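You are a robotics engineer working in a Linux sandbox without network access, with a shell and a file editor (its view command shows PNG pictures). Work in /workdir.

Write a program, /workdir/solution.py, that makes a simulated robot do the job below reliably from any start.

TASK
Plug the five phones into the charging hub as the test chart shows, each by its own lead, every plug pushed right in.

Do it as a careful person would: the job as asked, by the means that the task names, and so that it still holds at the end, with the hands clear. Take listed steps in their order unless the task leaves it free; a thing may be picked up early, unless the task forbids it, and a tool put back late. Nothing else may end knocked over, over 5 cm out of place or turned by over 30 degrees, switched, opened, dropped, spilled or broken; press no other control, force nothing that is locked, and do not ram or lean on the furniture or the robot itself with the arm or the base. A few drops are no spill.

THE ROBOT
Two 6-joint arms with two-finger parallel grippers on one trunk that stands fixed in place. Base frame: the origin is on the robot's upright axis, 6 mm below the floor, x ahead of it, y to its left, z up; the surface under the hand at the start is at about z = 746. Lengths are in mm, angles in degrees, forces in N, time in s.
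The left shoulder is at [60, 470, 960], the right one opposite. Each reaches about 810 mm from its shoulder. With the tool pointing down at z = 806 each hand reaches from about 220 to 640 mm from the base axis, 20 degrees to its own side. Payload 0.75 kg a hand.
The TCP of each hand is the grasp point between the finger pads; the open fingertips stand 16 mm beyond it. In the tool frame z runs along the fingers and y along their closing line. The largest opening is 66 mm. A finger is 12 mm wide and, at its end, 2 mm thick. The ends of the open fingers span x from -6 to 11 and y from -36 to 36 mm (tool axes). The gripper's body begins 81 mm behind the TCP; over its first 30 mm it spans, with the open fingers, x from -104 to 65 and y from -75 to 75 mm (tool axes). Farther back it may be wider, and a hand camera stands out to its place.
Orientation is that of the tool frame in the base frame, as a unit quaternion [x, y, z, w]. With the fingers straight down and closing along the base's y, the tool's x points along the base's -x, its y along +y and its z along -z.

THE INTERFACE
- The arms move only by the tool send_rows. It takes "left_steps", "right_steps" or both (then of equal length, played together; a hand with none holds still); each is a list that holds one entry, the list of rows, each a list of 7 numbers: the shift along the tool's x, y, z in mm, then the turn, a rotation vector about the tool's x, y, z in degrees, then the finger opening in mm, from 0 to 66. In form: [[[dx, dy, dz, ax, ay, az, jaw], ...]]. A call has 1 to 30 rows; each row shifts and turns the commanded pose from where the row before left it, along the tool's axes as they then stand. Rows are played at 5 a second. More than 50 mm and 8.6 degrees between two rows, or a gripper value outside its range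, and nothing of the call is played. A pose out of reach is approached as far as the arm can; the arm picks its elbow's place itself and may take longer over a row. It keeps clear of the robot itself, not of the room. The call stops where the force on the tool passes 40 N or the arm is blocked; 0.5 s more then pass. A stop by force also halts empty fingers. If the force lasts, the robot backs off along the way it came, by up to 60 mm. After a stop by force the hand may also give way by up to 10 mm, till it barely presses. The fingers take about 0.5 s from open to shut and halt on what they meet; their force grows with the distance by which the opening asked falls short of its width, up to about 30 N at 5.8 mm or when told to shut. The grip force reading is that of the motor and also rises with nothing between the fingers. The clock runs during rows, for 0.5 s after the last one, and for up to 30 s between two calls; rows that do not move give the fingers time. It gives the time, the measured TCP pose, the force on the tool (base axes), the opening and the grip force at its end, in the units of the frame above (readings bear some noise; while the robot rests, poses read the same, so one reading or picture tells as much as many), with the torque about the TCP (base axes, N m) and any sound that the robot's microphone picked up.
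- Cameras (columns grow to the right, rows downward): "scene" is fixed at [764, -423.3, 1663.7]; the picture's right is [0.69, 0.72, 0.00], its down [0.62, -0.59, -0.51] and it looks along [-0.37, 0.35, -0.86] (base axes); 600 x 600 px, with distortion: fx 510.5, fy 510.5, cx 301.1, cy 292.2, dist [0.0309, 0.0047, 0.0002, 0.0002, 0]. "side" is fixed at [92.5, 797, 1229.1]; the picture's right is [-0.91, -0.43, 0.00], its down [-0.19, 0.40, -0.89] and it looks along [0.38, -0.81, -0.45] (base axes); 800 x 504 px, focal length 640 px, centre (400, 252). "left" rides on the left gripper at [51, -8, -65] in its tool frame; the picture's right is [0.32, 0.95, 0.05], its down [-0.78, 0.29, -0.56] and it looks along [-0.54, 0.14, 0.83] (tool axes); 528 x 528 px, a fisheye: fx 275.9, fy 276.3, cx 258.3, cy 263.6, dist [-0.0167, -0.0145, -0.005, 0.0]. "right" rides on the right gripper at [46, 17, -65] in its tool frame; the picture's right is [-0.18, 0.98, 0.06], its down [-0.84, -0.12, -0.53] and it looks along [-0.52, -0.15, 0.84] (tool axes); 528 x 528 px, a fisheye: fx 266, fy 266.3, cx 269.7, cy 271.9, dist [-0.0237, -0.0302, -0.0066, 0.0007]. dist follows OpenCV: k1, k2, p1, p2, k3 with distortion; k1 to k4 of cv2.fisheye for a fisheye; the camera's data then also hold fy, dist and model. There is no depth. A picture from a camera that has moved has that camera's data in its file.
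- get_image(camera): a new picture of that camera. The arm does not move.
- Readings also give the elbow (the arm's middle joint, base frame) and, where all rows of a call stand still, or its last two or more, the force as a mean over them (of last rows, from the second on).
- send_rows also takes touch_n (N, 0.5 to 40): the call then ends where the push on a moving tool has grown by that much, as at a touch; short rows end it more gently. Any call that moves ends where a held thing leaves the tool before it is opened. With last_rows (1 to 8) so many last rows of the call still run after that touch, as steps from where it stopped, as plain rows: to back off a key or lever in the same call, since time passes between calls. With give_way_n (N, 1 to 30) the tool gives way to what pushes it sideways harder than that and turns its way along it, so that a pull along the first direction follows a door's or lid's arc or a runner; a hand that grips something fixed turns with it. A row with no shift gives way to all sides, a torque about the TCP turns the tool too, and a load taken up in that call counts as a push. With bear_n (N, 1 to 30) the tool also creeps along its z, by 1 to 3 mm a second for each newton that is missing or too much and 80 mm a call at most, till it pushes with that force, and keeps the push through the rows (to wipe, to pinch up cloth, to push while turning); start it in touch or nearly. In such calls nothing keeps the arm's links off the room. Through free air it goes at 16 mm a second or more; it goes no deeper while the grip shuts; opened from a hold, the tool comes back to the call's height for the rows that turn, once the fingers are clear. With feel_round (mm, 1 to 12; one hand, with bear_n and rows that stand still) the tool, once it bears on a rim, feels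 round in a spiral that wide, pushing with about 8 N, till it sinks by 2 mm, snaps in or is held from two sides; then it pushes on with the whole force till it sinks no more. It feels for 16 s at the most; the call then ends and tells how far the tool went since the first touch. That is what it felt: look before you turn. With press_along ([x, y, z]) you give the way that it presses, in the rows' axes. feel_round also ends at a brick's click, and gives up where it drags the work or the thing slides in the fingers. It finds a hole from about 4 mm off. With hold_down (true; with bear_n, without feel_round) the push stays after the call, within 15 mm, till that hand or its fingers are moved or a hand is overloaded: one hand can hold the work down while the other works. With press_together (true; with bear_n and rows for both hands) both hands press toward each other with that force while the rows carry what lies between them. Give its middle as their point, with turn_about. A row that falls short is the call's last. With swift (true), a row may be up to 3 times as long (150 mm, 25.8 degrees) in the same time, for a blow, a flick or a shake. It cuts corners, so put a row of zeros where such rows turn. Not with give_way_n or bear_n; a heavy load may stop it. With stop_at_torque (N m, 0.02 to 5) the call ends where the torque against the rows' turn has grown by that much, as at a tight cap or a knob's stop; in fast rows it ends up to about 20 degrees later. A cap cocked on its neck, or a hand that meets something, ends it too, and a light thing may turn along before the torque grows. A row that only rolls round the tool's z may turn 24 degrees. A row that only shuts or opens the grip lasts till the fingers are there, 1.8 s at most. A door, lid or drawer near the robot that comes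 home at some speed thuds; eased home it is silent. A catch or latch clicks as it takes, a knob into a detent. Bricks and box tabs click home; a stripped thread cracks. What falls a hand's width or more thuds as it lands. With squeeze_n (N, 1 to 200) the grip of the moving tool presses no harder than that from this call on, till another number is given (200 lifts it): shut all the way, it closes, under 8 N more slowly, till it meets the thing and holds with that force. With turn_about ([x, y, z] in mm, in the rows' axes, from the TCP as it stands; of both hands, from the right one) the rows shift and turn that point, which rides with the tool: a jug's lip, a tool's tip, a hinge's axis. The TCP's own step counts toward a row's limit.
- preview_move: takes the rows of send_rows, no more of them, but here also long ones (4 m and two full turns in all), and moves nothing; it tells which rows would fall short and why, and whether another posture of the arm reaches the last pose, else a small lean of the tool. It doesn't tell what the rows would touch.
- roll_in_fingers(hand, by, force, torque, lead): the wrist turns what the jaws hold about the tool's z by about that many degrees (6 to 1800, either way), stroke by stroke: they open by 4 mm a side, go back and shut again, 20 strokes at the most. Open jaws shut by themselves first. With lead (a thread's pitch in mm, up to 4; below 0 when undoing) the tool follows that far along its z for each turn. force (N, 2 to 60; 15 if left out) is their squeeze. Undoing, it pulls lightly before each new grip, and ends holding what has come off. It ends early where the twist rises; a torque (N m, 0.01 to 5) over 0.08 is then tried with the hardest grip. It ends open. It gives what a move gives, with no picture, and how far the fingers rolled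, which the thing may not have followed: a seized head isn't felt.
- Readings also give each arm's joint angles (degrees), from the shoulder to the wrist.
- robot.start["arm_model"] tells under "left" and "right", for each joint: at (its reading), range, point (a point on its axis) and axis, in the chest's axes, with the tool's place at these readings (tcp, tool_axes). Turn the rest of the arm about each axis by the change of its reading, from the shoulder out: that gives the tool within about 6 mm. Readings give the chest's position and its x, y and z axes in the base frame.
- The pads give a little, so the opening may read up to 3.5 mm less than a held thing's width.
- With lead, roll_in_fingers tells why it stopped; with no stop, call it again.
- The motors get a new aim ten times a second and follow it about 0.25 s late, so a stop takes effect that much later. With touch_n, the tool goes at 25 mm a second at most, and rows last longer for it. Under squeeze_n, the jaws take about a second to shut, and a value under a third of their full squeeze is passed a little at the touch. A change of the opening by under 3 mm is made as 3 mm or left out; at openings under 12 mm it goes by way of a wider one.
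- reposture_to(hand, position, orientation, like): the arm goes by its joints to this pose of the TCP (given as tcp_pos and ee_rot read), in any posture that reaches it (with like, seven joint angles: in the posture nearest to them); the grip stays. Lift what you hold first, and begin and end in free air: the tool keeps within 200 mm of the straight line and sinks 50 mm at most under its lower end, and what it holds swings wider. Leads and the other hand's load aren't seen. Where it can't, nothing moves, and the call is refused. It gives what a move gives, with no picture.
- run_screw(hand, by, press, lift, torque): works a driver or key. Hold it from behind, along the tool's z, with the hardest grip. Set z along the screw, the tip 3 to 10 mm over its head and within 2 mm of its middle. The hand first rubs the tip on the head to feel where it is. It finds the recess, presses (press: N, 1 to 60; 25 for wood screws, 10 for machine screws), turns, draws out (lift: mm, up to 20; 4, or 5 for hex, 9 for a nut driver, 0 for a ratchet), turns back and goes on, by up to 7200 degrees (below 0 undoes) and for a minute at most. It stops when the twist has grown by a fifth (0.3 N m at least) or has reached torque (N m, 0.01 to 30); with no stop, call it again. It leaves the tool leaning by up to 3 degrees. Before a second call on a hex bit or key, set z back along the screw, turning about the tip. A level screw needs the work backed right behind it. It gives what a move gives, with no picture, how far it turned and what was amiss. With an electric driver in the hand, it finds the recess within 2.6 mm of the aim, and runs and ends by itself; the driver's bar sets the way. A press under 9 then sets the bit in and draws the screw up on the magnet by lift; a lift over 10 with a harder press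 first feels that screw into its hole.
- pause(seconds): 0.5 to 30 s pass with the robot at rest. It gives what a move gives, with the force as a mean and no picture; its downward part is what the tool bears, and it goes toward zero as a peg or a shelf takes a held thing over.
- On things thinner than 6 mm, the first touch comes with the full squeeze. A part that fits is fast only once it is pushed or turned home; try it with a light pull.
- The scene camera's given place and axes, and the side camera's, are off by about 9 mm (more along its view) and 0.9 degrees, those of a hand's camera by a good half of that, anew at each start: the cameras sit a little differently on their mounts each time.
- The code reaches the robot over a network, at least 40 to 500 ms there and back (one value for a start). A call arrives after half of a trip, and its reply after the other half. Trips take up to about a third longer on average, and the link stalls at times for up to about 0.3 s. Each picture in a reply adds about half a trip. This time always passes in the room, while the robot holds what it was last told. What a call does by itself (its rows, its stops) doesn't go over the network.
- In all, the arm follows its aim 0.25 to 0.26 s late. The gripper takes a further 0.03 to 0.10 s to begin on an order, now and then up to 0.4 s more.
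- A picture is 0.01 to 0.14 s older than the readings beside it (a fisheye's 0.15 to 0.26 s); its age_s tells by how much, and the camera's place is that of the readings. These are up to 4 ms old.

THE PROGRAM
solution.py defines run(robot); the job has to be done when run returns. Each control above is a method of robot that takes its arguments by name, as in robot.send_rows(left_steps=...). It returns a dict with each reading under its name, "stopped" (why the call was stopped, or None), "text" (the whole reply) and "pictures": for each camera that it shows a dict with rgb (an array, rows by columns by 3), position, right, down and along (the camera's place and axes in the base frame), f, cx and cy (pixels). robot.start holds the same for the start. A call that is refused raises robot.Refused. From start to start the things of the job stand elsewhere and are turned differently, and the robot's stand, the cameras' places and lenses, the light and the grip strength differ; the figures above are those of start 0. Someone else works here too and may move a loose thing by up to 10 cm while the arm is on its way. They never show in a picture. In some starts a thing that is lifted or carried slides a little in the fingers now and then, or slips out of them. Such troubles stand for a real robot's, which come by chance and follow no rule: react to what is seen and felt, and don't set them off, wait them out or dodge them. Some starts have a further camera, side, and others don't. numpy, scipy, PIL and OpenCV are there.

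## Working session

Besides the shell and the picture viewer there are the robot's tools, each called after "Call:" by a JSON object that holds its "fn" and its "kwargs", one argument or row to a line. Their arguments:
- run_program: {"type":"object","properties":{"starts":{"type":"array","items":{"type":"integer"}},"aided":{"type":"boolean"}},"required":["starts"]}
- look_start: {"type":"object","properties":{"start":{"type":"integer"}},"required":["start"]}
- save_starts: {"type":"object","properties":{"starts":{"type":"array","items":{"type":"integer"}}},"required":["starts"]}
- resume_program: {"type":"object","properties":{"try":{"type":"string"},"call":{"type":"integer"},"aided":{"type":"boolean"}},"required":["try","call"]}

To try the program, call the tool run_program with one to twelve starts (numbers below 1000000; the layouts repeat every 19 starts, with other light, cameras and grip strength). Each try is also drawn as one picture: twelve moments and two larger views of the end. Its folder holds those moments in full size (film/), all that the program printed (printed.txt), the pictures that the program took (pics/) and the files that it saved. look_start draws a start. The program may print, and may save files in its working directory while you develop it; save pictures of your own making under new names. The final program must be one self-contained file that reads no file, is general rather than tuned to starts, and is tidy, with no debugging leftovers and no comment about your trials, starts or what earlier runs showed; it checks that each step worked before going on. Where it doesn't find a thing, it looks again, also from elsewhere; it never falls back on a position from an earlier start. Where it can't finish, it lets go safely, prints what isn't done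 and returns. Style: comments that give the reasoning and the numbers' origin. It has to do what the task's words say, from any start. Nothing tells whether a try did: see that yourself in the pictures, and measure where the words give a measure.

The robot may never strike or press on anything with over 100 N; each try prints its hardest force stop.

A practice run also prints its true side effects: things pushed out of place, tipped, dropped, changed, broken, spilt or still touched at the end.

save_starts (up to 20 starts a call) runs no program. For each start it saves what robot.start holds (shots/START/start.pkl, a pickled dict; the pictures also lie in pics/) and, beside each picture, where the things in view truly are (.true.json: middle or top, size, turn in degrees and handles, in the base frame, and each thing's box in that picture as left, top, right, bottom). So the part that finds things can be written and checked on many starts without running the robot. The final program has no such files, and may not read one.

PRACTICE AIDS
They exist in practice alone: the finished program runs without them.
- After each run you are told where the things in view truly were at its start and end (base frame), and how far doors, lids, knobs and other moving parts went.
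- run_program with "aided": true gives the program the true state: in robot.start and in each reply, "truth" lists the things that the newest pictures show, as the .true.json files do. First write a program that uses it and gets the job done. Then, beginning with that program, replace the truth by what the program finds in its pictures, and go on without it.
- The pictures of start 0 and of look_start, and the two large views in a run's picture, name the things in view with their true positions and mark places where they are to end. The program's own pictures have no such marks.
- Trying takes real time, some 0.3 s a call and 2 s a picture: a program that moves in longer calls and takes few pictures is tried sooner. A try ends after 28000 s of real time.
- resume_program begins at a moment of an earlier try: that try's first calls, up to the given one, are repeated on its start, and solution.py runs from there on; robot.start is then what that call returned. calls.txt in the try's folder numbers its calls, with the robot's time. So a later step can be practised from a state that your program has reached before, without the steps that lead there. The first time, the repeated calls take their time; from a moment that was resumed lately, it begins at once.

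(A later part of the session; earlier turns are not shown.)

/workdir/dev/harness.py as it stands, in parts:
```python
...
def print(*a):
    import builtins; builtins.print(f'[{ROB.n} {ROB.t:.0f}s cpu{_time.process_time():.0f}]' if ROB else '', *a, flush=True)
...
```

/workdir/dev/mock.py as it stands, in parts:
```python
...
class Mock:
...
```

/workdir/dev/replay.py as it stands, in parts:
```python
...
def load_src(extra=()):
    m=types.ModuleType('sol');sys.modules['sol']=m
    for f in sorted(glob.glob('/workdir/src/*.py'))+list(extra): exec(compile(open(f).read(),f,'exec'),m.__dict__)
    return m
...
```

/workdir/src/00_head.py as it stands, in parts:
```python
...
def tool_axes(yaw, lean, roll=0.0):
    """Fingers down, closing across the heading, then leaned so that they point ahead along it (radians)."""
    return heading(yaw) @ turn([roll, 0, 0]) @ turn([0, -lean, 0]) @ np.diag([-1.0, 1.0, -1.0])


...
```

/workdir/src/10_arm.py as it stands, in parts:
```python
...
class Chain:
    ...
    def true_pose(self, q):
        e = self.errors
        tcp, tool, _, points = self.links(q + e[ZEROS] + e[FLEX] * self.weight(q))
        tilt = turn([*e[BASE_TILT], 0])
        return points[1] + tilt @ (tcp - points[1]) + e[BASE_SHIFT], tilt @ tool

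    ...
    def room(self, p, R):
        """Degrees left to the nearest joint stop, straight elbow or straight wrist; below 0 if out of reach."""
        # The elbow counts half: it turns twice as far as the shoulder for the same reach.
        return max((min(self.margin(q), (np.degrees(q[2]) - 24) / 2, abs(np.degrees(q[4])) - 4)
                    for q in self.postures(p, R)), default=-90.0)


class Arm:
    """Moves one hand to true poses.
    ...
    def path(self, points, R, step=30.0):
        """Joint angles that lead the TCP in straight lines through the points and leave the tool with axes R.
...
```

```bash
cd /workdir && cat src/60_looking.py dev/exp_map.py dev/harness.py dev/replay.py dev/mock.py dev/pics.py
```

```text
# ---------------------------------------------------------------- moving about and looking

# The hand's outermost parts in the tool frame, from the task's figures: fingertips, rails, brackets, camera.
HAND = np.array([[x, sense * y, z] for sense in (1, -1) for x, y, z in
                 [(-104, 25, -81), (65, 35, -81), (30, 75, -81), (-30, 75, -81), (55, 25, -62)]], float)

# Calibration postures of the left hand (x, y, height over the bench, yaw, lean, roll); the right one mirrors
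# them. They turn every joint widely, yet stay high above the near half of the bench, where nothing tall stands.
SURVEY = [(340, 200, 240, 0, 0, 0), (360, 300, 230, 0, -10, 0), (380, 430, 210, -20, -10, -10),
          (480, 470, 190, -40, 0, 0), (520, 480, 180, -10, 12, 10), (500, 370, 170, 20, 15, 0),
          (470, 310, 170, 45, -5, -10), (420, 330, 150, 30, -20, 10), (400, 400, 120, 0, -25, -15),
          (370, 260, 130, -30, -10, 15), (360, 150, 150, -50, 0, 0), (370, 60, 170, -20, -10, 0),
          (380, 20, 200, 0, 10, 0), (440, 130, 200, 0, 10, 0)]


class Workshop:
    """Both arms and what is known of the place. Only one hand is out at a time; the other waits aloft."""

    def __init__(self, robot):
        self.arms = [Arm(robot, "left"), Arm(robot, "right")]
        self.bench = Bench(self.arms)
        self.station = None

    def clearance(self, p, R, jaw):
        """Least distance of the fingers from the station, and of the rest of the hand from station and bench."""
        finger = FINGER[:8] + [0, jaw / 2, 0]
        finger = np.concatenate([finger[:4] + share * (finger[4:] - finger[:4]) for share in (0, 0.33, 0.67, 1)])
        fingers, body = p + np.r_[finger, finger * [1, -1, 1]] @ R.T, p + HAND @ R.T
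        return min(self.station.clearance(np.r_[fingers, body]), body[:, 2].min() - self.bench.z - 8)

    def park(self, arm):
        home = np.array([330, arm.sign * 430, self.bench.z + 290])
        if np.linalg.norm(arm.p - home) > 30:
            above = np.r_[arm.p[:2], max(arm.p[2], self.bench.z + 120)]
            arm.follow(arm.path([above, home - 10 * UP, home], tool_axes(0, 0), step=40))

    def travel(self, arm, p, R, height=0.0, by=(), step=30.0):
        """Rise, cross (by way of the points `by`) and descend, as low as keeps the hand clear of the station."""
        for other in self.arms:
            if other is not arm:
                self.park(other)
        jaw = max(arm.jaw, arm.width)
        wanted = min(12.0, self.clearance(p, R, jaw) - 4, self.clearance(arm.p, arm.R, jaw) - 4)
        for lift in (0, 25, 50, 80, 120):
            top = max(arm.p[2], p[2], self.bench.z + height) + lift
            path = arm.path([np.r_[point[:2], top] for point in (arm.p, *by, p)] + [p], R, step)
            if all(self.clearance(*arm.chain.true_pose(q), jaw) > wanted for q in path):
                return arm.follow(path)
        raise Trouble(f"the {arm.side} hand has no clear way to {np.round(p)}")

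    def look_at(self, target, distance, slant, yaws, leans, arms=None):
        """Picture of a point from the first pose within reach; None if there is none.

        The point is to lie `distance` from the camera and `slant` degrees ahead of the fingers' direction:
        at 30 it shows between the fingertips, below that in the free half of the picture.
        """
        nearest = sorted(arms or self.arms, key=lambda arm: np.linalg.norm(arm.chain.points[1] - target))
        for lean, yaw, arm in itertools.product(leans, yaws, nearest):
            eye, R = arm.chain.mount()[0], tool_axes(yaw, np.radians(lean))
            ray = unit(np.array([-np.sin(np.radians(slant)), -eye[1] / 130, np.cos(np.radians(slant))]))
            p = target - R @ (eye + distance * ray)
            if arm.chain.room(p, R) > 3 and self.clearance(p, R, JAW_OPEN) > 10 and p[2] > self.bench.z + 40:
                self.travel(arm, p, R, height=65)
                if arm.jaw < JAW_OPEN:
                    arm.grip(JAW_OPEN)
                return arm.look()
        return None

    def calibrate(self):
        for arm in self.arms:
            self.park(arm)
        for arm in self.arms:
            views = []
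            for x, y, height, yaw, lean, roll in SURVEY:
                arm.move([x, arm.sign * y, self.bench.z + height],
                         tool_axes(*np.radians([arm.sign * yaw, lean, arm.sign * roll])))
                views.append(arm.look())
            self.park(arm)
            self.bench.learn_wood(views)
            for view in views:
                self.bench.add(view)
        if not any(self.bench.calibrate() < 0.3 for _ in range(3)):
            raise Trouble("the hand cameras could not be calibrated on the bench")

    def find_station(self):
        """From the calibration views; failing that, from a further row of views along the bench."""
        views = list(self.bench.views)
        for y in (60, 180, 300, None):
            try:
                self.station = Station(views, self.bench.z)
                return
            except Trouble:
                if y is None:
                    raise
            for arm in self.arms:
                arm.move([430, arm.sign * y, self.bench.z + 240], tool_axes(0, 0))
                views.append(arm.look())
                self.park(arm)

    def add_views(self, views):
        """Tie further views into the calibration, which also gives each its own exact pose."""
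        views = [view for view in views if view]
        for view in views:
            self.bench.add(view)
        self.bench.link(views, 4)
        self.bench.adjust([2, 0.6, 0.3])
        return views

    def view_port(self, port, swing, distance=140, arms=None):
        yaws = port.yaw + np.radians(swing + np.array([0, 10, -10]))
        return self.look_at(port.centre, distance, 33, yaws, (15, 22, 30), arms)

    def map_ports(self):
        """Each hand looks at the three phones and three hub ports on its side; then at any still unsure."""
        station, views = self.station, []
        for arm, order in zip(self.arms, (1, -1)):
            for k, port in enumerate(station.phones[::order][:3] + station.hub[::order][2::-1]):
                views.append(self.view_port(port, -arm.sign * (20 if k % 2 == 0 else 0), arms=[arm]))
        views = self.add_views(views)
        for reach in ([12, 7], [4, 3]):
            for port in station.hub + station.phones:
                port.triangulate(views, reach)
            station.settle()
        for port in station.hub + station.phones:
            if len(port.sightings) < 3:
                self.remap_port(port, views)
        station.settle()

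    def remap_port(self, port, views=()):
        views = list(views)
        for swing, distance in ((18, 140), (-18, 140), (0, 130), (30, 160), (-30, 160)):
            views += self.add_views([self.view_port(port, swing, distance)])
            if port.triangulate(views, [6, 4]):
                return
        raise Trouble(f"{port.name} was not found")


def run(robot):
    w=Workshop(robot);w.calibrate();print(w.bench.z);w.find_station();st=w.station;print(st.origin,np.degrees(st.yaw));w.map_ports()
    for p in st.hub+st.phones:print(p.name,st.local(p.centre),len(p.sightings),np.degrees(p.yaw))
    snapshot(w)
    for y in (60,-60,0):
        print('chart',y,w.look_at(st.at(290,y,170),380,55,st.yaw+np.radians([0,10,-10,20,-20]),(25,30)) is not None)
    for name,t in list(robot.truth.items()):
        if 'plug' not in name:continue
        c=np.array(t['centre']);yaw=np.radians(t['yaw']+90);arm=min(w.arms,key=lambda a:np.linalg.norm(a.chain.points[1]-c))
        rad=np.arctan2(*(c-arm.chain.points[1])[1::-1])
        v=w.look_at(c,170,15,[yaw,0,rad],(-10,0,10,20,30,40),[arm]);print('A',name,v is not None)
        for lean in (30,25,35,20,40):
            R=tool_axes(yaw,np.radians(lean));p=c-R@[8,0,16]+UP*35
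            if arm.chain.room(p,R)>3 and w.clearance(p,R,40)>5:
                arm.jaw=40.;w.travel(arm,p,R);arm.look();print('B',name,lean,arm.p-p,np.degrees(arm.q));break
    for arm in w.arms:w.park(arm)


# ---- development harness
import pickle as _pk, sys as _sys, time as _time, types as _types, traceback as _tb, os as _os
np.set_printoptions(suppress=True, linewidth=200, precision=2)
_mod = _types.ModuleType('sol'); _sys.modules['sol'] = _mod
for _k, _v in list(globals().items()):
    if isinstance(_v, type) and _v.__module__ == __name__: _v.__module__ = 'sol'; setattr(_mod, _k, _v)
class _Rob:
    def __init__(s, r):
        s.r = r; s.start = r.start; s.Refused = r.Refused; s.f = open('log.pkl', 'wb'); _pk.dump(('start', {}, dict(r.start)), s.f); s.n = 0; s.t = 0; s.truth = {t['name']: t for t in r.start.get('truth') or []}
    def __getattr__(s, k):
        def call(**kw):
            s.n += 1
            try: o = getattr(s.r, k)(**kw)
            except s.Refused as e:
                print('REFUSED', k, e); _pk.dump((k, kw, str(e)), s.f); raise
            s.t = o.get('time_s', s.t)
            for t in o.get('truth') or []: s.truth[t['name']] = t
            ex = [l for l in o['text'].split('\n') if not l.startswith(('time_s', 'left_', 'right_', 'chest', 'left joints', 'right joints', 'head pan', 'taken'))]
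            if ex and k != 'preview_move': print('   ROBOT:', ex)
            o2 = dict(o); o2['pictures'] = {c: {a: b for a, b in p.items() if a != 'rgb'} for c, p in o['pictures'].items()}
            for c, p in o['pictures'].items(): o2['pictures'][c]['png'] = cv2.imencode('.png', p['rgb'], [cv2.IMWRITE_PNG_COMPRESSION, 1])[1]
            _pk.dump((k, kw, o2), s.f); s.f.flush()
            return o
        return call
ROB = None
def print(*a):
    import builtins; builtins.print(f'[{ROB.n} {ROB.t:.0f}s cpu{_time.process_time():.0f}]' if ROB else '', *a, flush=True)
class _P(_pk.Pickler):
    def persistent_id(s, o): return 'rob' if o is ROB else None
class _U(_pk.Unpickler):
    def persistent_load(s, i): return ROB
def snapshot(o):
    with open(f'snap_{ROB.n}.pkl', 'wb') as f: _P(f).dump(o)
    print('snapshot', ROB.n)
def restore(p): return _U(open(p, 'rb')).load()
_run = run
def run(robot):
    global ROB
    _sys.stdout = open('out.txt', 'w', buffering=1); ROB = _Rob(robot)
    try: _run(ROB)
    except BaseException: print(_tb.format_exc()); _sys.stderr.write('CRASH ' + _tb.format_exc()[-300:])
import os
os.environ['OMP_NUM_THREADS']=os.environ['OPENBLAS_NUM_THREADS']='1'
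import pickle,glob,sys,types,cv2,numpy as np
sys.path.insert(0,'/workdir/tools')
from mont import mont
np.set_printoptions(suppress=True,linewidth=200,precision=2)
def load_src(extra=()):
    m=types.ModuleType('sol');sys.modules['sol']=m
    for f in sorted(glob.glob('/workdir/src/*.py'))+list(extra): exec(compile(open(f).read(),f,'exec'),m.__dict__)
    return m
def load_log(run):
    L=[];f=open(f'/workdir/runs/{run}/log.pkl','rb')
    while True:
        try:L.append(pickle.load(f))
        except Exception:return L
def unpack(o):
    o=dict(o);o['pictures']={c:(dict(p,rgb=cv2.imdecode(p['png'],1)) if 'png' in p else p) for c,p in o['pictures'].items()};return o
class End(BaseException):pass
class Replay:
    class Refused(Exception):pass
    def __init__(s,run):s.L=load_log(run);s.start=s.L[0][2];s.n=0;s.truth={t['name']:t for t in s.start.get('truth') or []}
    def __getattr__(s,k):
        if k.startswith('__'):raise AttributeError(k)
        def call(**kw):
            s.n+=1
            if s.n>=len(s.L) or s.L[s.n][0]!=k:raise End(f'{s.n} {k}')
            if isinstance(s.L[s.n][2],str):raise s.Refused(s.L[s.n][2])
            for t in s.L[s.n][2].get('truth') or []:s.truth[t['name']]=t
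            return unpack(s.L[s.n][2])
        return call
def views_of(S,rob,arms,lo=0,hi=10**9):
    V=[]
    for n,(k,kw,o) in enumerate(rob.L[:hi+1]):
        if isinstance(o,str) or n==0:continue
        if 'left_tcp_pos' in o:last=o
        if k=='get_image' and kw['camera'] in('left','right') and n>=lo:
            a=arms[kw['camera']=='right'];a.take_reading(last);v=S.View(a,unpack(o)['pictures'][a.side]);v.n=n;v.truth=o.get('truth');V.append(v)
    return V
def save(o,p,rob):
    class P(pickle.Pickler):
        def persistent_id(s,x):return 'rob' if x is rob else None
    with open(p,'wb') as f:P(f).dump(o)
def restore(p,rob=None):
    class U(pickle.Unpickler):
        def persistent_load(s,i):return rob
    return U(open(p,'rb')).load()
def up(v):return cv2.rotate(v.rgb[:,:,::-1].copy(),cv2.ROTATE_180)
from replay import *
from scipy.spatial.transform import Rotation as Rot
class Mock:
    class Refused(Exception):pass
    def __init__(s,S,n=0):
        s.start=pickle.load(open(f'/workdir/shots/{n}/start.pkl','rb'))
if __name__=='__main__':
    S=load_src(['/workdir/dev/exp_survey.py']);r=Mock(S)
    for h in('left','right'):
        a=S.Arm(r,h)
        print([round(a.chain.room(np.array([x,a.sign*y,742+hh]),S.tool_axes(*np.radians([ya*a.sign,le,ro*a.sign])))) for x,y,hh,ya,le,ro in S.SURVEY])
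        print(len(a.rows(a.path([(np.array([330,a.sign*400,1000]),S.tool_axes(0,0))],30))))
# usage: pics.py run cols scale [crop] [n ...]
from replay import *
run,cols,sc,crop=sys.argv[1],int(sys.argv[2]),float(sys.argv[3]),int(sys.argv[4]);ns=[int(a) for a in sys.argv[5:]]
ims=[];lab=[]
for n,(k,kw,o) in enumerate(load_log(run)):
    if k=='get_image' and (not ns or n in ns):
        p=unpack(o)['pictures'][kw['camera']];im=p['rgb'][:,:,::-1].copy()
        if kw['camera'] in('left','right'):
            im=cv2.rotate(im,cv2.ROTATE_180);im=im[264-crop:264+crop,264-crop:264+crop]
        ims.append(np.clip(255*(im/255.)**0.75,0,255).astype(np.uint8));lab.append(n)
mont(ims,cols,'/workdir/v/a.png',sc,lab)
```

```bash
cd /workdir/dev && cat > t10.py <<'E'
from mock import *
import time
S=load_src();r=Mock(S,3)
for h in('left','right'):
    a=S.Arm(r,h)
    t=time.time()
    print([round(a.chain.room(np.array([x,a.sign*y,742+hh]),S.tool_axes(*np.radians([ya*a.sign,le,ro*a.sign])))) for x,y,hh,ya,le,ro in S.SURVEY]),time.time()-t)
    for x,y,hh,ya,le,ro in S.SURVEY:
        t=time.time()
        p=a.path([np.array([x,a.sign*y,742+hh])],S.tool_axes(*np.radians([ya*a.sign,le,ro*a.sign])))
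        a.q=p[-1];a.p,a.R=a.chain.true_pose(a.q);print(len(p),np.degrees(a.q),a.p,round(time.time()-t,3))
E
python3 t10.py; cat exp_push.py exp_g2.py
```

```text
def run(robot):
    arms,bench,P,T=restore('/workdir/runs/014_start7/snap_89.pkl')
    L,Rr=arms;port=P[6];lean=np.radians(35);port.yaw=np.radians(3.63);N='slim red plug'
    t={'centre':[438,372,737.],'yaw':-51};yaw=np.radians(t['yaw']+90);c=np.array(t['centre'])
    R=tool_axes(yaw,lean)
    low=min((R@np.array([x,0,16.]))[2] for x in(6,-3))
    p=c-R@np.array([2,0,12.0])-heading(yaw)[:,0]*1;p[2]=bench.z-low+0.0
    L.jaw=26;Z=port.axes
    o=port.centre+Z@[-35,-120,25];Ro=tool_axes(np.radians(75),np.radians(45));Rr.move((Rr.p+UP*70,Rr.R),(o,Ro))
    L.move((p+UP*60,R));L.move((p,R),step=10);L.grip(0,5);print(L.width);L.move((p+UP*90,R),step=15)
    R=tool_axes(port.yaw,lean);Z=port.axes
    L.move((port.centre+Z@[-70,0,15],R));L.look()
    inhand=(np.array(robot.truth[N]['centre'])-L.p)@L.R;print(inhand,robot.truth[N]);inhand[1]=0
    tip=inhand+22*R.T@Z[:,0]
    def rel():return (L.p+L.R@tip-port.centre)@Z
    def to(x,step=2):L.move((port.centre+Z@x-R@tip,R),step=step)
    rng=np.random.default_rng(1)
    for k in range(15):
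        y,z=rng.normal(size=2)*.6*(k>0)
        to([-14,y,z],5);to([-3,y,z]);L.play([L.order]*4);f0=L.force@Z;a=rel()
        if k==0:L.look();Rr.look()
        to([1,y,z]);b=rel();to([4,y,z]);print(a,b,rel())
        if rel()[0]-b[0]>1.0:break
    K=np.array([78,270,250,52,80,20.])
    fix=np.zeros(3);m=np.zeros(3);x0=rel()
    for F in list(range(2,21,2))+[8,0]:
        x=rel();x[1:]=x0[1:]
        qt=L.chain.true_solve(port.centre+Z@x-R@tip,R,L.q)
        J=L.chain.jacobian(L.q,L.p+L.R@tip)
        fix+=1.5*(x-rel())
        way=np.sign(np.linalg.solve(J,np.r_[Z[:,0],0,0,0]))
        o=qt+L.lag(qt,way)+J[:3].T@(Z@(fix+[F,0,0]))/1000/K
        if F==0:o=L.q+L.lag(L.q,way*0)
        L.play([(o+L.order)/2,o,o,o,o]);L.look();Rr.look()
        t=robot.truth[N]
        print(F,rel(),np.degrees(turn_vector(L.R@R.T)@Z),L.force@Z-f0,(np.array(t['centre'])-port.centre)@Z,t['tilt'],t['yaw'],fix,robot.truth['black phone']['centre'])
    snapshot((arms,bench,P,T))
    L.grip(28);L.look();Rr.look();print(rel(),(np.array(robot.truth[N]['centre'])-port.centre)@Z)
    L.move((L.p+UP*50,L.R));L.look();Rr.look();print(rel(),(np.array(robot.truth[N]['centre'])-port.centre)@Z)
    snapshot((arms,bench,P,T))
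def run(robot):
    arms,bench,P,T=restore('/workdir/runs/008_start7/snap_14.pkl')
    L,A=arms
    L.move((L.p+[-10,0,15],L.R));d=np.radians([0,0,0,0,0,1.25])
    for j in (0,1,2,3,4):
        for sg in (1,-1):
            q0=L.q.copy();out=[];o0=L.order.copy()
            st=0.1 if j in(1,2) else 0.06
            for k in range(20 if sg<0 else 16):
                o=L.order.copy();o[j]+=sg*np.radians(st);L.play([o+d,o]);out.append(np.degrees(L.q-q0)[j])
            print(j,sg,'lag0 %.2f'%np.degrees(o0-q0)[j],' '.join('%.2f'%x for x in out),np.degrees(L.q-q0))
    port=P[4];lean=np.radians(30);port.yaw=np.radians(3.63)
    R=tool_axes(port.yaw,lean);Z=port.axes
    tip=np.array([-2,0,16.]);A.jaw=0
    def to(x,step=2):A.move((port.centre+Z@x-R@tip,R),step=step)
    A.move((A.p+[-20,-120,30],A.R));to([-40,20,0],30);to([-5,20,0],10);to([1,20,0])
    K=np.array([78,270,250,52,80,20.]);rng=np.random.default_rng(0)
    base=A.order.copy();D=[]
    J=A.chain.jacobian(A.q,A.p+A.R@tip)
    for k in range(40):
        F=rng.uniform(5,16);f=Z@np.r_[F,rng.uniform(-.3,.3,2)*F];m=rng.normal(size=3)*.1
        o=base+(J[:3].T@f/1000+J[3:].T@m)/K
        A.play([(o+A.order)/2,o+d]+[o]*8)
        Jt=A.chain.jacobian(A.q);tau=-(Jt[:3].T@A.force/1000+Jt[3:].T@np.array(A.reply['right_torque']))
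        D.append((A.order,A.q,tau))
    np.save('D.npy',D);D=np.array(D);e=D[:,0]-D[:,1];t=D[:,2]
    for j in range(6):c=np.polyfit(e[:,j],t[:,j],1);print(c,(np.polyval(c,e[:,j])-t[:,j]).std())  File "/workdir/dev/t10.py", line 7
    print([round(a.chain.room(np.array([x,a.sign*y,742+hh]),S.tool_axes(*np.radians([ya*a.sign,le,ro*a.sign])))) for x,y,hh,ya,le,ro in S.SURVEY]),time.time()-t)
                                                                                                                                                                ^
SyntaxError: unmatched ')'
```

```bash
cd /workdir/dev && cat > t10.py <<'E'
from mock import *
import time
S=load_src();r=Mock(S,3)
for h in('left','right'):
    a=S.Arm(r,h)
    for x,y,hh,ya,le,ro in S.SURVEY:
        t=time.time();P=np.array([x,a.sign*y,742+hh]);R=S.tool_axes(*np.radians([ya*a.sign,le,ro*a.sign]))
        p=a.path([P],R)
        a.q=p[-1];a.p,a.R=a.chain.true_pose(a.q);print(len(p),np.degrees(a.q),a.p,round(a.chain.room(P,R)),round(time.time()-t,3))
E
python3 t10.py
```

```text
4 [43.95  7.24 95.92  0.03 76.87 43.89] [340. 200. 982.] 36 0.006
4 [ 26.92   5.4  100.92   4.57  82.67  25.93] [360. 300. 972.] 38 0.006
7 [  3.1    4.92 106.19   6.55  81.53 -19.52] [380. 430. 952.] 41 0.008
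4 [ -0.    15.54  94.2   -0.03  70.3  -40.04] [480. 470. 932.] 35 0.005
6 [  2.24  15.59  97.67 -10.01  53.83  -3.86] [520. 480. 922.] 37 0.007
7 [ 16.73  15.5   99.8  -11.12  53.14  42.46] [500. 370. 912.] 38 0.008
4 [17.21 16.59 97.51 10.56 59.81 56.88] [470. 310. 912.] 37 0.005
4 [17.11 25.77 89.36  8.07 85.79 46.74] [420. 330. 892.] 33 0.006
8 [  3.11  24.55 100.26  15.11  80.62  -6.14] [400. 400. 862.] 38 0.009
6 [ 40.78  20.47 101.36 -13.26  71.61  17.75] [370. 260. 872.] 39 0.007
4 [46.84 21.65 92.99 -0.   65.4  -3.21] [360. 150. 892.] 34 0.005
6 [50.91 42.12 54.35  5.15 92.16 30.67] [370.  60. 912.] 15 0.007
4 [57.62 38.52 55.09 -8.5  81.12 58.5 ] [380.  20. 942.] 16 0.005
5 [44.55 27.36 74.24 -7.35 71.41 46.42] [440. 130. 942.] 25 0.006
4 [43.96  7.25 95.93  0.03 76.85 43.91] [ 340. -200.  982.] 36 0.006
4 [ 26.94   5.4  100.93   4.57  82.65  25.95] [ 360. -300.  972.] 38 0.006
7 [  3.12   4.9  106.22   6.56  81.51 -19.49] [ 380. -430.  952.] 41 0.008
4 [  0.02  15.52  94.24  -0.03  70.27 -40.02] [ 480. -470.  932.] 35 0.005
6 [  2.25  15.59  97.69 -10.02  53.8   -3.83] [ 520. -480.  922.] 37 0.007
7 [ 16.73  15.5   99.81 -11.12  53.12  42.48] [ 500. -370.  912.] 38 0.008
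4 [17.21 16.59 97.52 10.56 59.79 56.89] [ 470. -310.  912.] 37 0.005
4 [17.12 25.78 89.36  8.08 85.77 46.76] [ 420. -330.  892.] 33 0.005
8 [  3.14  24.55 100.27  15.12  80.6   -6.12] [ 400. -400.  862.] 38 0.009
6 [ 40.79  20.46 101.38 -13.26  71.59  17.76] [ 370. -260.  872.] 39 0.007
4 [46.86 21.65 93.01 -0.   65.38 -3.19] [ 360. -150.  892.] 35 0.005
6 [50.93 42.14 54.34  5.15 92.15 30.68] [370. -60. 912.] 15 0.007
4 [57.62 38.53 55.07 -8.5  81.11 58.5 ] [380. -20. 942.] 16 0.005
5 [44.56 27.37 74.24 -7.35 71.4  46.43] [ 440. -130.  942.] 25 0.006
```

Call:
{"fn": "run_program", "kwargs": {
  "starts": [4,6,8],
  "aided": true
}}

```text
start 4: the program ran to its end; ended at 284 s after 154 calls; force stops 0; side effects: none; picture: runs/018_start4/film.png
truly, at the start (base frame, mm): red test lead middle [549.0, 332.0, 747.0]; wide red plug middle [686.0, 364.0, 750.0], turned -82.0 degrees; slim red plug middle [630.0, 216.0, 749.0], turned -146.0 degrees; white test lead middle [414.0, 259.0, 747.0]; wide white plug middle [558.0, 258.0, 750.0], turned -125.0 degrees; slim white plug middle [481.0, 136.0, 749.0], turned -117.0 degrees; blue test lead middle [368.0, -234.0, 747.0]; wide blue plug middle [506.0, -289.0, 750.0], turned -126.0 degrees; slim blue plug middle [442.0, -291.0, 749.0], turned -126.0 degrees; yellow test lead middle [402.0, 429.0, 747.0]; wide yellow plug middle [497.0, 445.0, 750.0], turned -62.0 degrees; slim yellow plug middle [542.0, 422.0, 749.0], turned -102.0 degrees; grey test lead middle [529.0, -359.0, 749.0]; wide grey plug middle [642.0, -322.0, 750.0], turned -128.0 degrees; slim grey plug middle [605.0, -368.0, 749.0], turned -134.0 degrees; purple phone middle [581.0, -142.0, 815.0], turned -94.0 degrees
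truly, at the end (base frame, mm): red test lead middle [549.0, 332.0, 747.0]; wide red plug middle [686.0, 364.0, 750.0], turned -82.0 degrees; slim red plug middle [630.0, 216.0, 749.0], turned -146.0 degrees; white test lead middle [414.0, 259.0, 747.0]; wide white plug middle [558.0, 258.0, 750.0], turned -125.0 degrees; slim white plug middle [481.0, 136.0, 749.0], turned -117.0 degrees; blue test lead middle [368.0, -234.0, 747.0]; wide blue plug middle [506.0, -289.0, 750.0], turned -126.0 degrees; slim blue plug middle [442.0, -291.0, 749.0], turned -126.0 degrees; yellow test lead middle [402.0, 429.0, 747.0]; wide yellow plug middle [497.0, 445.0, 750.0], turned -62.0 degrees; slim yellow plug middle [542.0, 422.0, 749.0], turned -102.0 degrees; grey test lead middle [529.0, -359.0, 749.0]; wide grey plug middle [642.0, -322.0, 750.0], turned -128.0 degrees; slim grey plug middle [605.0, -368.0, 749.0], turned -134.0 degrees; orange phone middle [575.0, -227.0, 815.0], turned -94.0 degrees

start 6: the program ran to its end; ended at 295 s after 145 calls; force stops 0; side effects: none; picture: runs/018_start6/film.png
truly, at the start (base frame, mm): red test lead middle [490.0, 285.0, 751.0]; wide red plug middle [620.0, 304.0, 752.0], turned -83.0 degrees; slim red plug middle [606.0, 230.0, 751.0], turned -105.0 degrees; white test lead middle [432.0, 259.0, 750.0]; wide white plug middle [550.0, 179.0, 752.0], turned -165.0 degrees; slim white plug middle [463.0, 172.0, 751.0], turned -80.0 degrees; blue test lead middle [440.0, -312.0, 752.0]; wide blue plug middle [522.0, -330.0, 752.0], turned -151.0 degrees; slim blue plug middle [569.0, -346.0, 751.0], turned -147.0 degrees; yellow test lead middle [648.0, 413.0, 750.0]; wide yellow plug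 middle [756.0, 394.0, 752.0], turned -142.0 degrees; slim yellow plug middle [737.0, 290.0, 751.0], turned -130.0 degrees; grey test lead middle [427.0, -479.0, 750.0]; wide grey plug middle [509.0, -446.0, 752.0], turned -96.0 degrees; slim grey plug middle [580.0, -477.0, 751.0], turned -77.0 degrees; purple phone middle [569.0, -169.0, 815.0], turned -94.0 degrees
truly, at the end (base frame, mm): red test lead middle [490.0, 285.0, 751.0]; wide red plug middle [620.0, 304.0, 752.0], turned -83.0 degrees; slim red plug middle [606.0, 230.0, 751.0], turned -105.0 degrees; white test lead middle [432.0, 259.0, 750.0]; wide white plug middle [550.0, 179.0, 752.0], turned -165.0 degrees; slim white plug middle [463.0, 172.0, 751.0], turned -80.0 degrees; blue test lead middle [440.0, -312.0, 752.0]; slim blue plug middle [569.0, -346.0, 751.0], turned -147.0 degrees; yellow test lead middle [648.0, 413.0, 750.0]; wide yellow plug middle [756.0, 394.0, 752.0], turned -142.0 degrees; slim yellow plug middle [737.0, 290.0, 751.0], turned -130.0 degrees; grey test lead middle [427.0, -479.0, 750.0]; wide grey plug middle [509.0, -446.0, 752.0], turned -96.0 degrees; slim grey plug middle [580.0, -477.0, 751.0], turned -77.0 degrees; orange phone middle [563.0, -251.0, 815.0], turned -94.0 degrees; purple phone middle [569.0, -169.0, 815.0], turned -94.0 degrees

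start 8: the program ran to its end; ended at 270 s after 153 calls; force stops 0; side effects: none; picture: runs/018_start8/film.png
truly, at the start (base frame, mm): red test lead middle [509.0, 164.0, 746.0]; wide red plug middle [599.0, 206.0, 748.0], turned -68.0 degrees; slim red plug middle [661.0, 129.0, 747.0], turned -82.0 degrees; white test lead middle [286.0, 65.0, 745.0]; wide white plug middle [386.0, 168.0, 748.0], turned -38.0 degrees; slim white plug middle [398.0, 67.0, 747.0], turned -42.0 degrees; blue test lead middle [331.0, -425.0, 747.0]; wide blue plug middle [426.0, -398.0, 748.0], turned -132.0 degrees; slim blue plug middle [471.0, -436.0, 748.0], turned -101.0 degrees; yellow test lead middle [454.0, 262.0, 747.0]; wide yellow plug middle [596.0, 317.0, 748.0], turned -80.0 degrees; slim yellow plug middle [543.0, 235.0, 748.0], turned -37.0 degrees; grey test lead middle [422.0, -527.0, 746.0]; wide grey plug middle [554.0, -494.0, 748.0], turned -83.0 degrees; slim grey plug middle [543.0, -548.0, 747.0], turned -88.0 degrees; purple phone middle [565.0, -270.0, 814.0], turned -97.0 degrees
truly, at the end (base frame, mm): red test lead middle [509.0, 164.0, 746.0]; wide red plug middle [599.0, 206.0, 748.0], turned -68.0 degrees; slim red plug middle [661.0, 129.0, 747.0], turned -82.0 degrees; white test lead middle [286.0, 65.0, 745.0]; wide white plug middle [386.0, 168.0, 748.0], turned -38.0 degrees; slim white plug middle [398.0, 67.0, 747.0], turned -42.0 degrees; blue test lead middle [331.0, -425.0, 747.0]; wide blue plug middle [426.0, -398.0, 748.0], turned -132.0 degrees; slim blue plug middle [471.0, -436.0, 748.0], turned -101.0 degrees; yellow test lead middle [454.0, 262.0, 747.0]; wide yellow plug middle [596.0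, 317.0, 748.0], turned -80.0 degrees; slim yellow plug middle [543.0, 235.0, 748.0], turned -37.0 degrees; grey test lead middle [422.0, -527.0, 746.0]; wide grey plug middle [554.0, -494.0, 748.0], turned -83.0 degrees; slim grey plug middle [543.0, -548.0, 747.0], turned -88.0 degrees; orange phone middle [555.0, -355.0, 814.0], turned -97.0 degrees
```

```bash
cd /workdir; cat runs/018_start{4,6,8}/out.txt; du -sh runs; df -h /workdir | tail -1
```

```text
[60 84s cpu9] 746.4607717441895
[60 84s cpu9] [447.11 -48.56 746.46] -2.533558888394575
[102 175s cpu15] hub port 1 [ -0.04 113.23  25.53] 3 -3.59684567806729
[102 175s cpu15] hub port 2 [ 0.05 56.64 25.39] 3 -3.59684567806729
[102 175s cpu15] hub port 3 [ 0.    0.   25.37] 3 -3.59684567806729
[102 175s cpu15] hub port 4 [  0.15 -56.59  25.15] 3 -3.59684567806729
[102 175s cpu15] hub port 5 [  -0.08 -113.19   25.3 ] 2 -3.59684567806729
[102 175s cpu15] phone 1 [ 65.39 169.55  69.67] 3 -3.6351925993503005
[102 175s cpu15] phone 2 [65.55 84.84 69.81] 4 -3.6351925993503005
[102 175s cpu15] phone 3 [65.35 -0.06 69.81] 6 -3.6351925993503005
[102 175s cpu15] phone 4 [ 65.24 -84.83  69.81] 4 -3.6351925993503005
[102 175s cpu15] phone 5 [  65.26 -169.55   69.7 ] 3 -3.6351925993503005
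[102 175s cpu15] snapshot 102
[104 178s cpu15] chart 60 True
[107 187s cpu15] chart -60 True
[109 190s cpu15] chart 0 True
[112 199s cpu15] A wide red plug True
[114 202s cpu15] B wide red plug 30 [-1.56 -4.2  -0.89] [ 13.19  50.41  65.42 -16.11  35.7   33.12]
[117 208s cpu15] A slim red plug True
[119 211s cpu15] B slim red plug 30 [-3.45 -4.8  -0.73] [ 18.93  50.79  64.97  26.67  41.68 -52.74]
[122 216s cpu15] A wide white plug True
[124 220s cpu15] B wide white plug 30 [-1.87 -2.92  2.73] [ 20.66  33.92  97.57  22.09  19.19 -32.39]
[127 225s cpu15] A slim white plug True
[129 229s cpu15] B slim white plug 30 [-1.05 -4.32  3.26] [ 41.53  33.73  98.21 -21.    18.39  33.12]
[132 237s cpu15] A wide blue plug True
[134 240s cpu15] A slim blue plug True
[136 244s cpu16] B slim blue plug 30 [0.38 2.56 1.93] [ 38.04  26.26 112.46 -44.62  41.19 108.79]
[140 255s cpu16] A wide yellow plug True
[142 258s cpu16] B wide yellow plug 30 [ 0.2  -7.57  0.75] [ 12.4   22.85 119.29 -52.88  20.8   87.93]
[145 264s cpu16] A slim yellow plug True
[147 268s cpu16] B slim yellow plug 30 [ 0.63 -4.94 -0.59] [  4.24  27.02 112.23  25.08  10.78 -30.32]
[151 278s cpu16] A wide grey plug True
[153 280s cpu16] A slim grey plug True
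[60 98s cpu8] 749.2414718248566
[60 98s cpu9] [446.73 -79.86 749.24] -3.7084281571304536
[97 185s cpu14] hub port 1 [  0.22 108.22  24.27] 3 -4.280137121263538
[97 185s cpu14] hub port 2 [-0.14 54.18 24.5 ] 3 -4.280137121263538
[97 185s cpu14] hub port 3 [ 0.    0.   24.32] 3 -4.280137121263538
[97 185s cpu14] hub port 4 [  0.01 -54.29  24.22] 3 -4.280137121263538
[97 185s cpu14] hub port 5 [   0.14 -108.4    23.95] 2 -4.280137121263538
[97 185s cpu14] phone 1 [ 66.81 164.62  67.55] 3 -4.353560409754419
[97 185s cpu14] phone 2 [66.68 82.14 67.74] 3 -4.353560409754419
[97 185s cpu14] phone 3 [66.76 -0.1  67.63] 6 -4.353560409754419
[97 185s cpu14] phone 4 [ 66.59 -82.46  67.6 ] 3 -4.353560409754419
[97 185s cpu14] phone 5 [  66.33 -164.87   67.65] 3 -4.353560409754419
[97 185s cpu14] snapshot 97
[99 191s cpu14] chart 60 True
[101 194s cpu14] chart -60 True
[103 197s cpu14] chart 0 True
[106 207s cpu14] A wide red plug True
[108 210s cpu14] B wide red plug 30 [-0.73 -3.66 -0.03] [ 20.32  41.57  82.3  -22.61  34.23  46.88]
[111 216s cpu14] A slim red plug True
[113 219s cpu14] B slim red plug 30 [ 1.29 -2.22  4.03] [24.49 42.03 80.86 -7.73 30.21 18.28]
[116 225s cpu14] A wide white plug True
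[118 228s cpu14] B wide white plug 30 [-0.15 -3.83  3.44] [ 21.87  43.06  78.75  37.31  47.04 -74.57]
[121 235s cpu14] A slim white plug True
[123 239s cpu14] B slim white plug 30 [ 2.13 -2.45  3.97] [ 45.06  32.93  98.61 -39.56  40.22  87.57]
[126 248s cpu15] A wide blue plug True
[126 248s cpu15] A slim blue plug False
[130 260s cpu15] A wide yellow plug True
[132 264s cpu15] A slim yellow plug True
[134 266s cpu15] B slim yellow plug 40 [-0.23 -1.25 -1.25] [  8.42  63.69  42.86  32.22  44.27 -47.16]
[137 276s cpu15] A wide grey plug True
[139 279s cpu15] B wide grey plug 30 [2.09 6.47 0.33] [  5.87  22.18 120.06 -30.4   11.2   38.21]
[142 286s cpu15] A slim grey plug True
[144 290s cpu15] B slim grey plug 30 [ 0.09  4.05 -1.87] [ -4.15  31.73 102.41  29.6   21.13 -44.8 ]
[60 82s cpu9] 744.4401245206201
[60 82s cpu9] [ 437.58 -167.64  744.44] -6.170175095029609
[97 155s cpu15] hub port 1 [ -0.07 111.73  25.12] 3 -6.685355216530519
[97 155s cpu15] hub port 2 [ 0.22 55.9  24.97] 2 -6.685355216530519
[97 155s cpu15] hub port 3 [ 0.    0.   25.14] 3 -6.685355216530519
[97 155s cpu15] hub port 4 [  0.24 -55.87  24.97] 3 -6.685355216530519
[97 155s cpu15] hub port 5 [  -0.09 -111.76   25.27] 2 -6.685355216530519
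[97 155s cpu15] phone 1 [ 64.3  171.89  70.53] 3 -6.677084740649086
[97 155s cpu15] phone 2 [64.42 85.98 70.7 ] 3 -6.677084740649086
[97 155s cpu15] phone 3 [64.28  0.11 70.63] 4 -6.677084740649086
[97 155s cpu15] phone 4 [ 64.39 -85.8   70.59] 4 -6.677084740649086
[97 155s cpu15] phone 5 [  64.38 -171.68   70.62] 3 -6.677084740649086
[97 155s cpu15] snapshot 97
[99 159s cpu15] chart 60 True
[101 162s cpu15] chart -60 True
[103 164s cpu15] chart 0 True
[106 173s cpu15] A wide red plug True
[108 176s cpu15] B wide red plug 30 [ 1.99 -2.62  1.91] [ 34.16  50.67  64.53 -31.19  50.39  72.8 ]
[111 181s cpu15] A slim red plug True
[113 185s cpu15] A wide white plug True
[115 188s cpu15] B wide white plug 30 [ 3.16 -1.84  3.22] [ 55.46  37.48  90.62 -32.37  64.   124.5 ]
[118 193s cpu15] A slim white plug True
[120 196s cpu15] B slim white plug 30 [ 4.11 -2.31  2.41] [ 60.58  52.99  60.18 -29.62  77.21 117.49]
[123 205s cpu15] A wide blue plug True
[125 210s cpu15] B wide blue plug 30 [0.67 2.72 0.7 ] [ 25.65  19.33 126.54 -54.54  33.96 113.6 ]
[128 216s cpu16] A slim blue plug True
[130 220s cpu16] B slim blue plug 30 [-0.93  3.92 -0.95] [  9.99  18.78 128.14 -64.17  10.82  82.03]
[134 231s cpu16] A wide yellow plug True
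[136 234s cpu16] B wide yellow plug 30 [-0.5  -3.78  0.16] [ 21.75  38.53  89.2  -30.71  28.96  55.2 ]
[139 240s cpu16] A slim yellow plug True
[141 242s cpu16] B slim yellow plug 30 [-0.47 -0.29  0.71] [ 36.89  48.12  69.93 -32.9   64.96 104.5 ]
[145 253s cpu16] A wide grey plug True
[147 255s cpu16] B wide grey plug 30 [-1.33  2.86 -0.55] [ -5.31  28.15 109.86  28.3   14.11 -38.19]
[150 262s cpu16] A slim grey plug True
[152 266s cpu16] B slim grey plug 30 [-0.72  3.72 -0.83] [-11.98  27.76 111.03  32.66  13.99 -44.03]
1.3G	runs
/dev/vda        252G  3.1G   79G   4% /
```

```bash
cd /workdir/dev && python3 pics.py 018_start6 4 0.75 264 99 101 103 106 108 111 113 126 130 132 134 137
```

```text
(no output)
```

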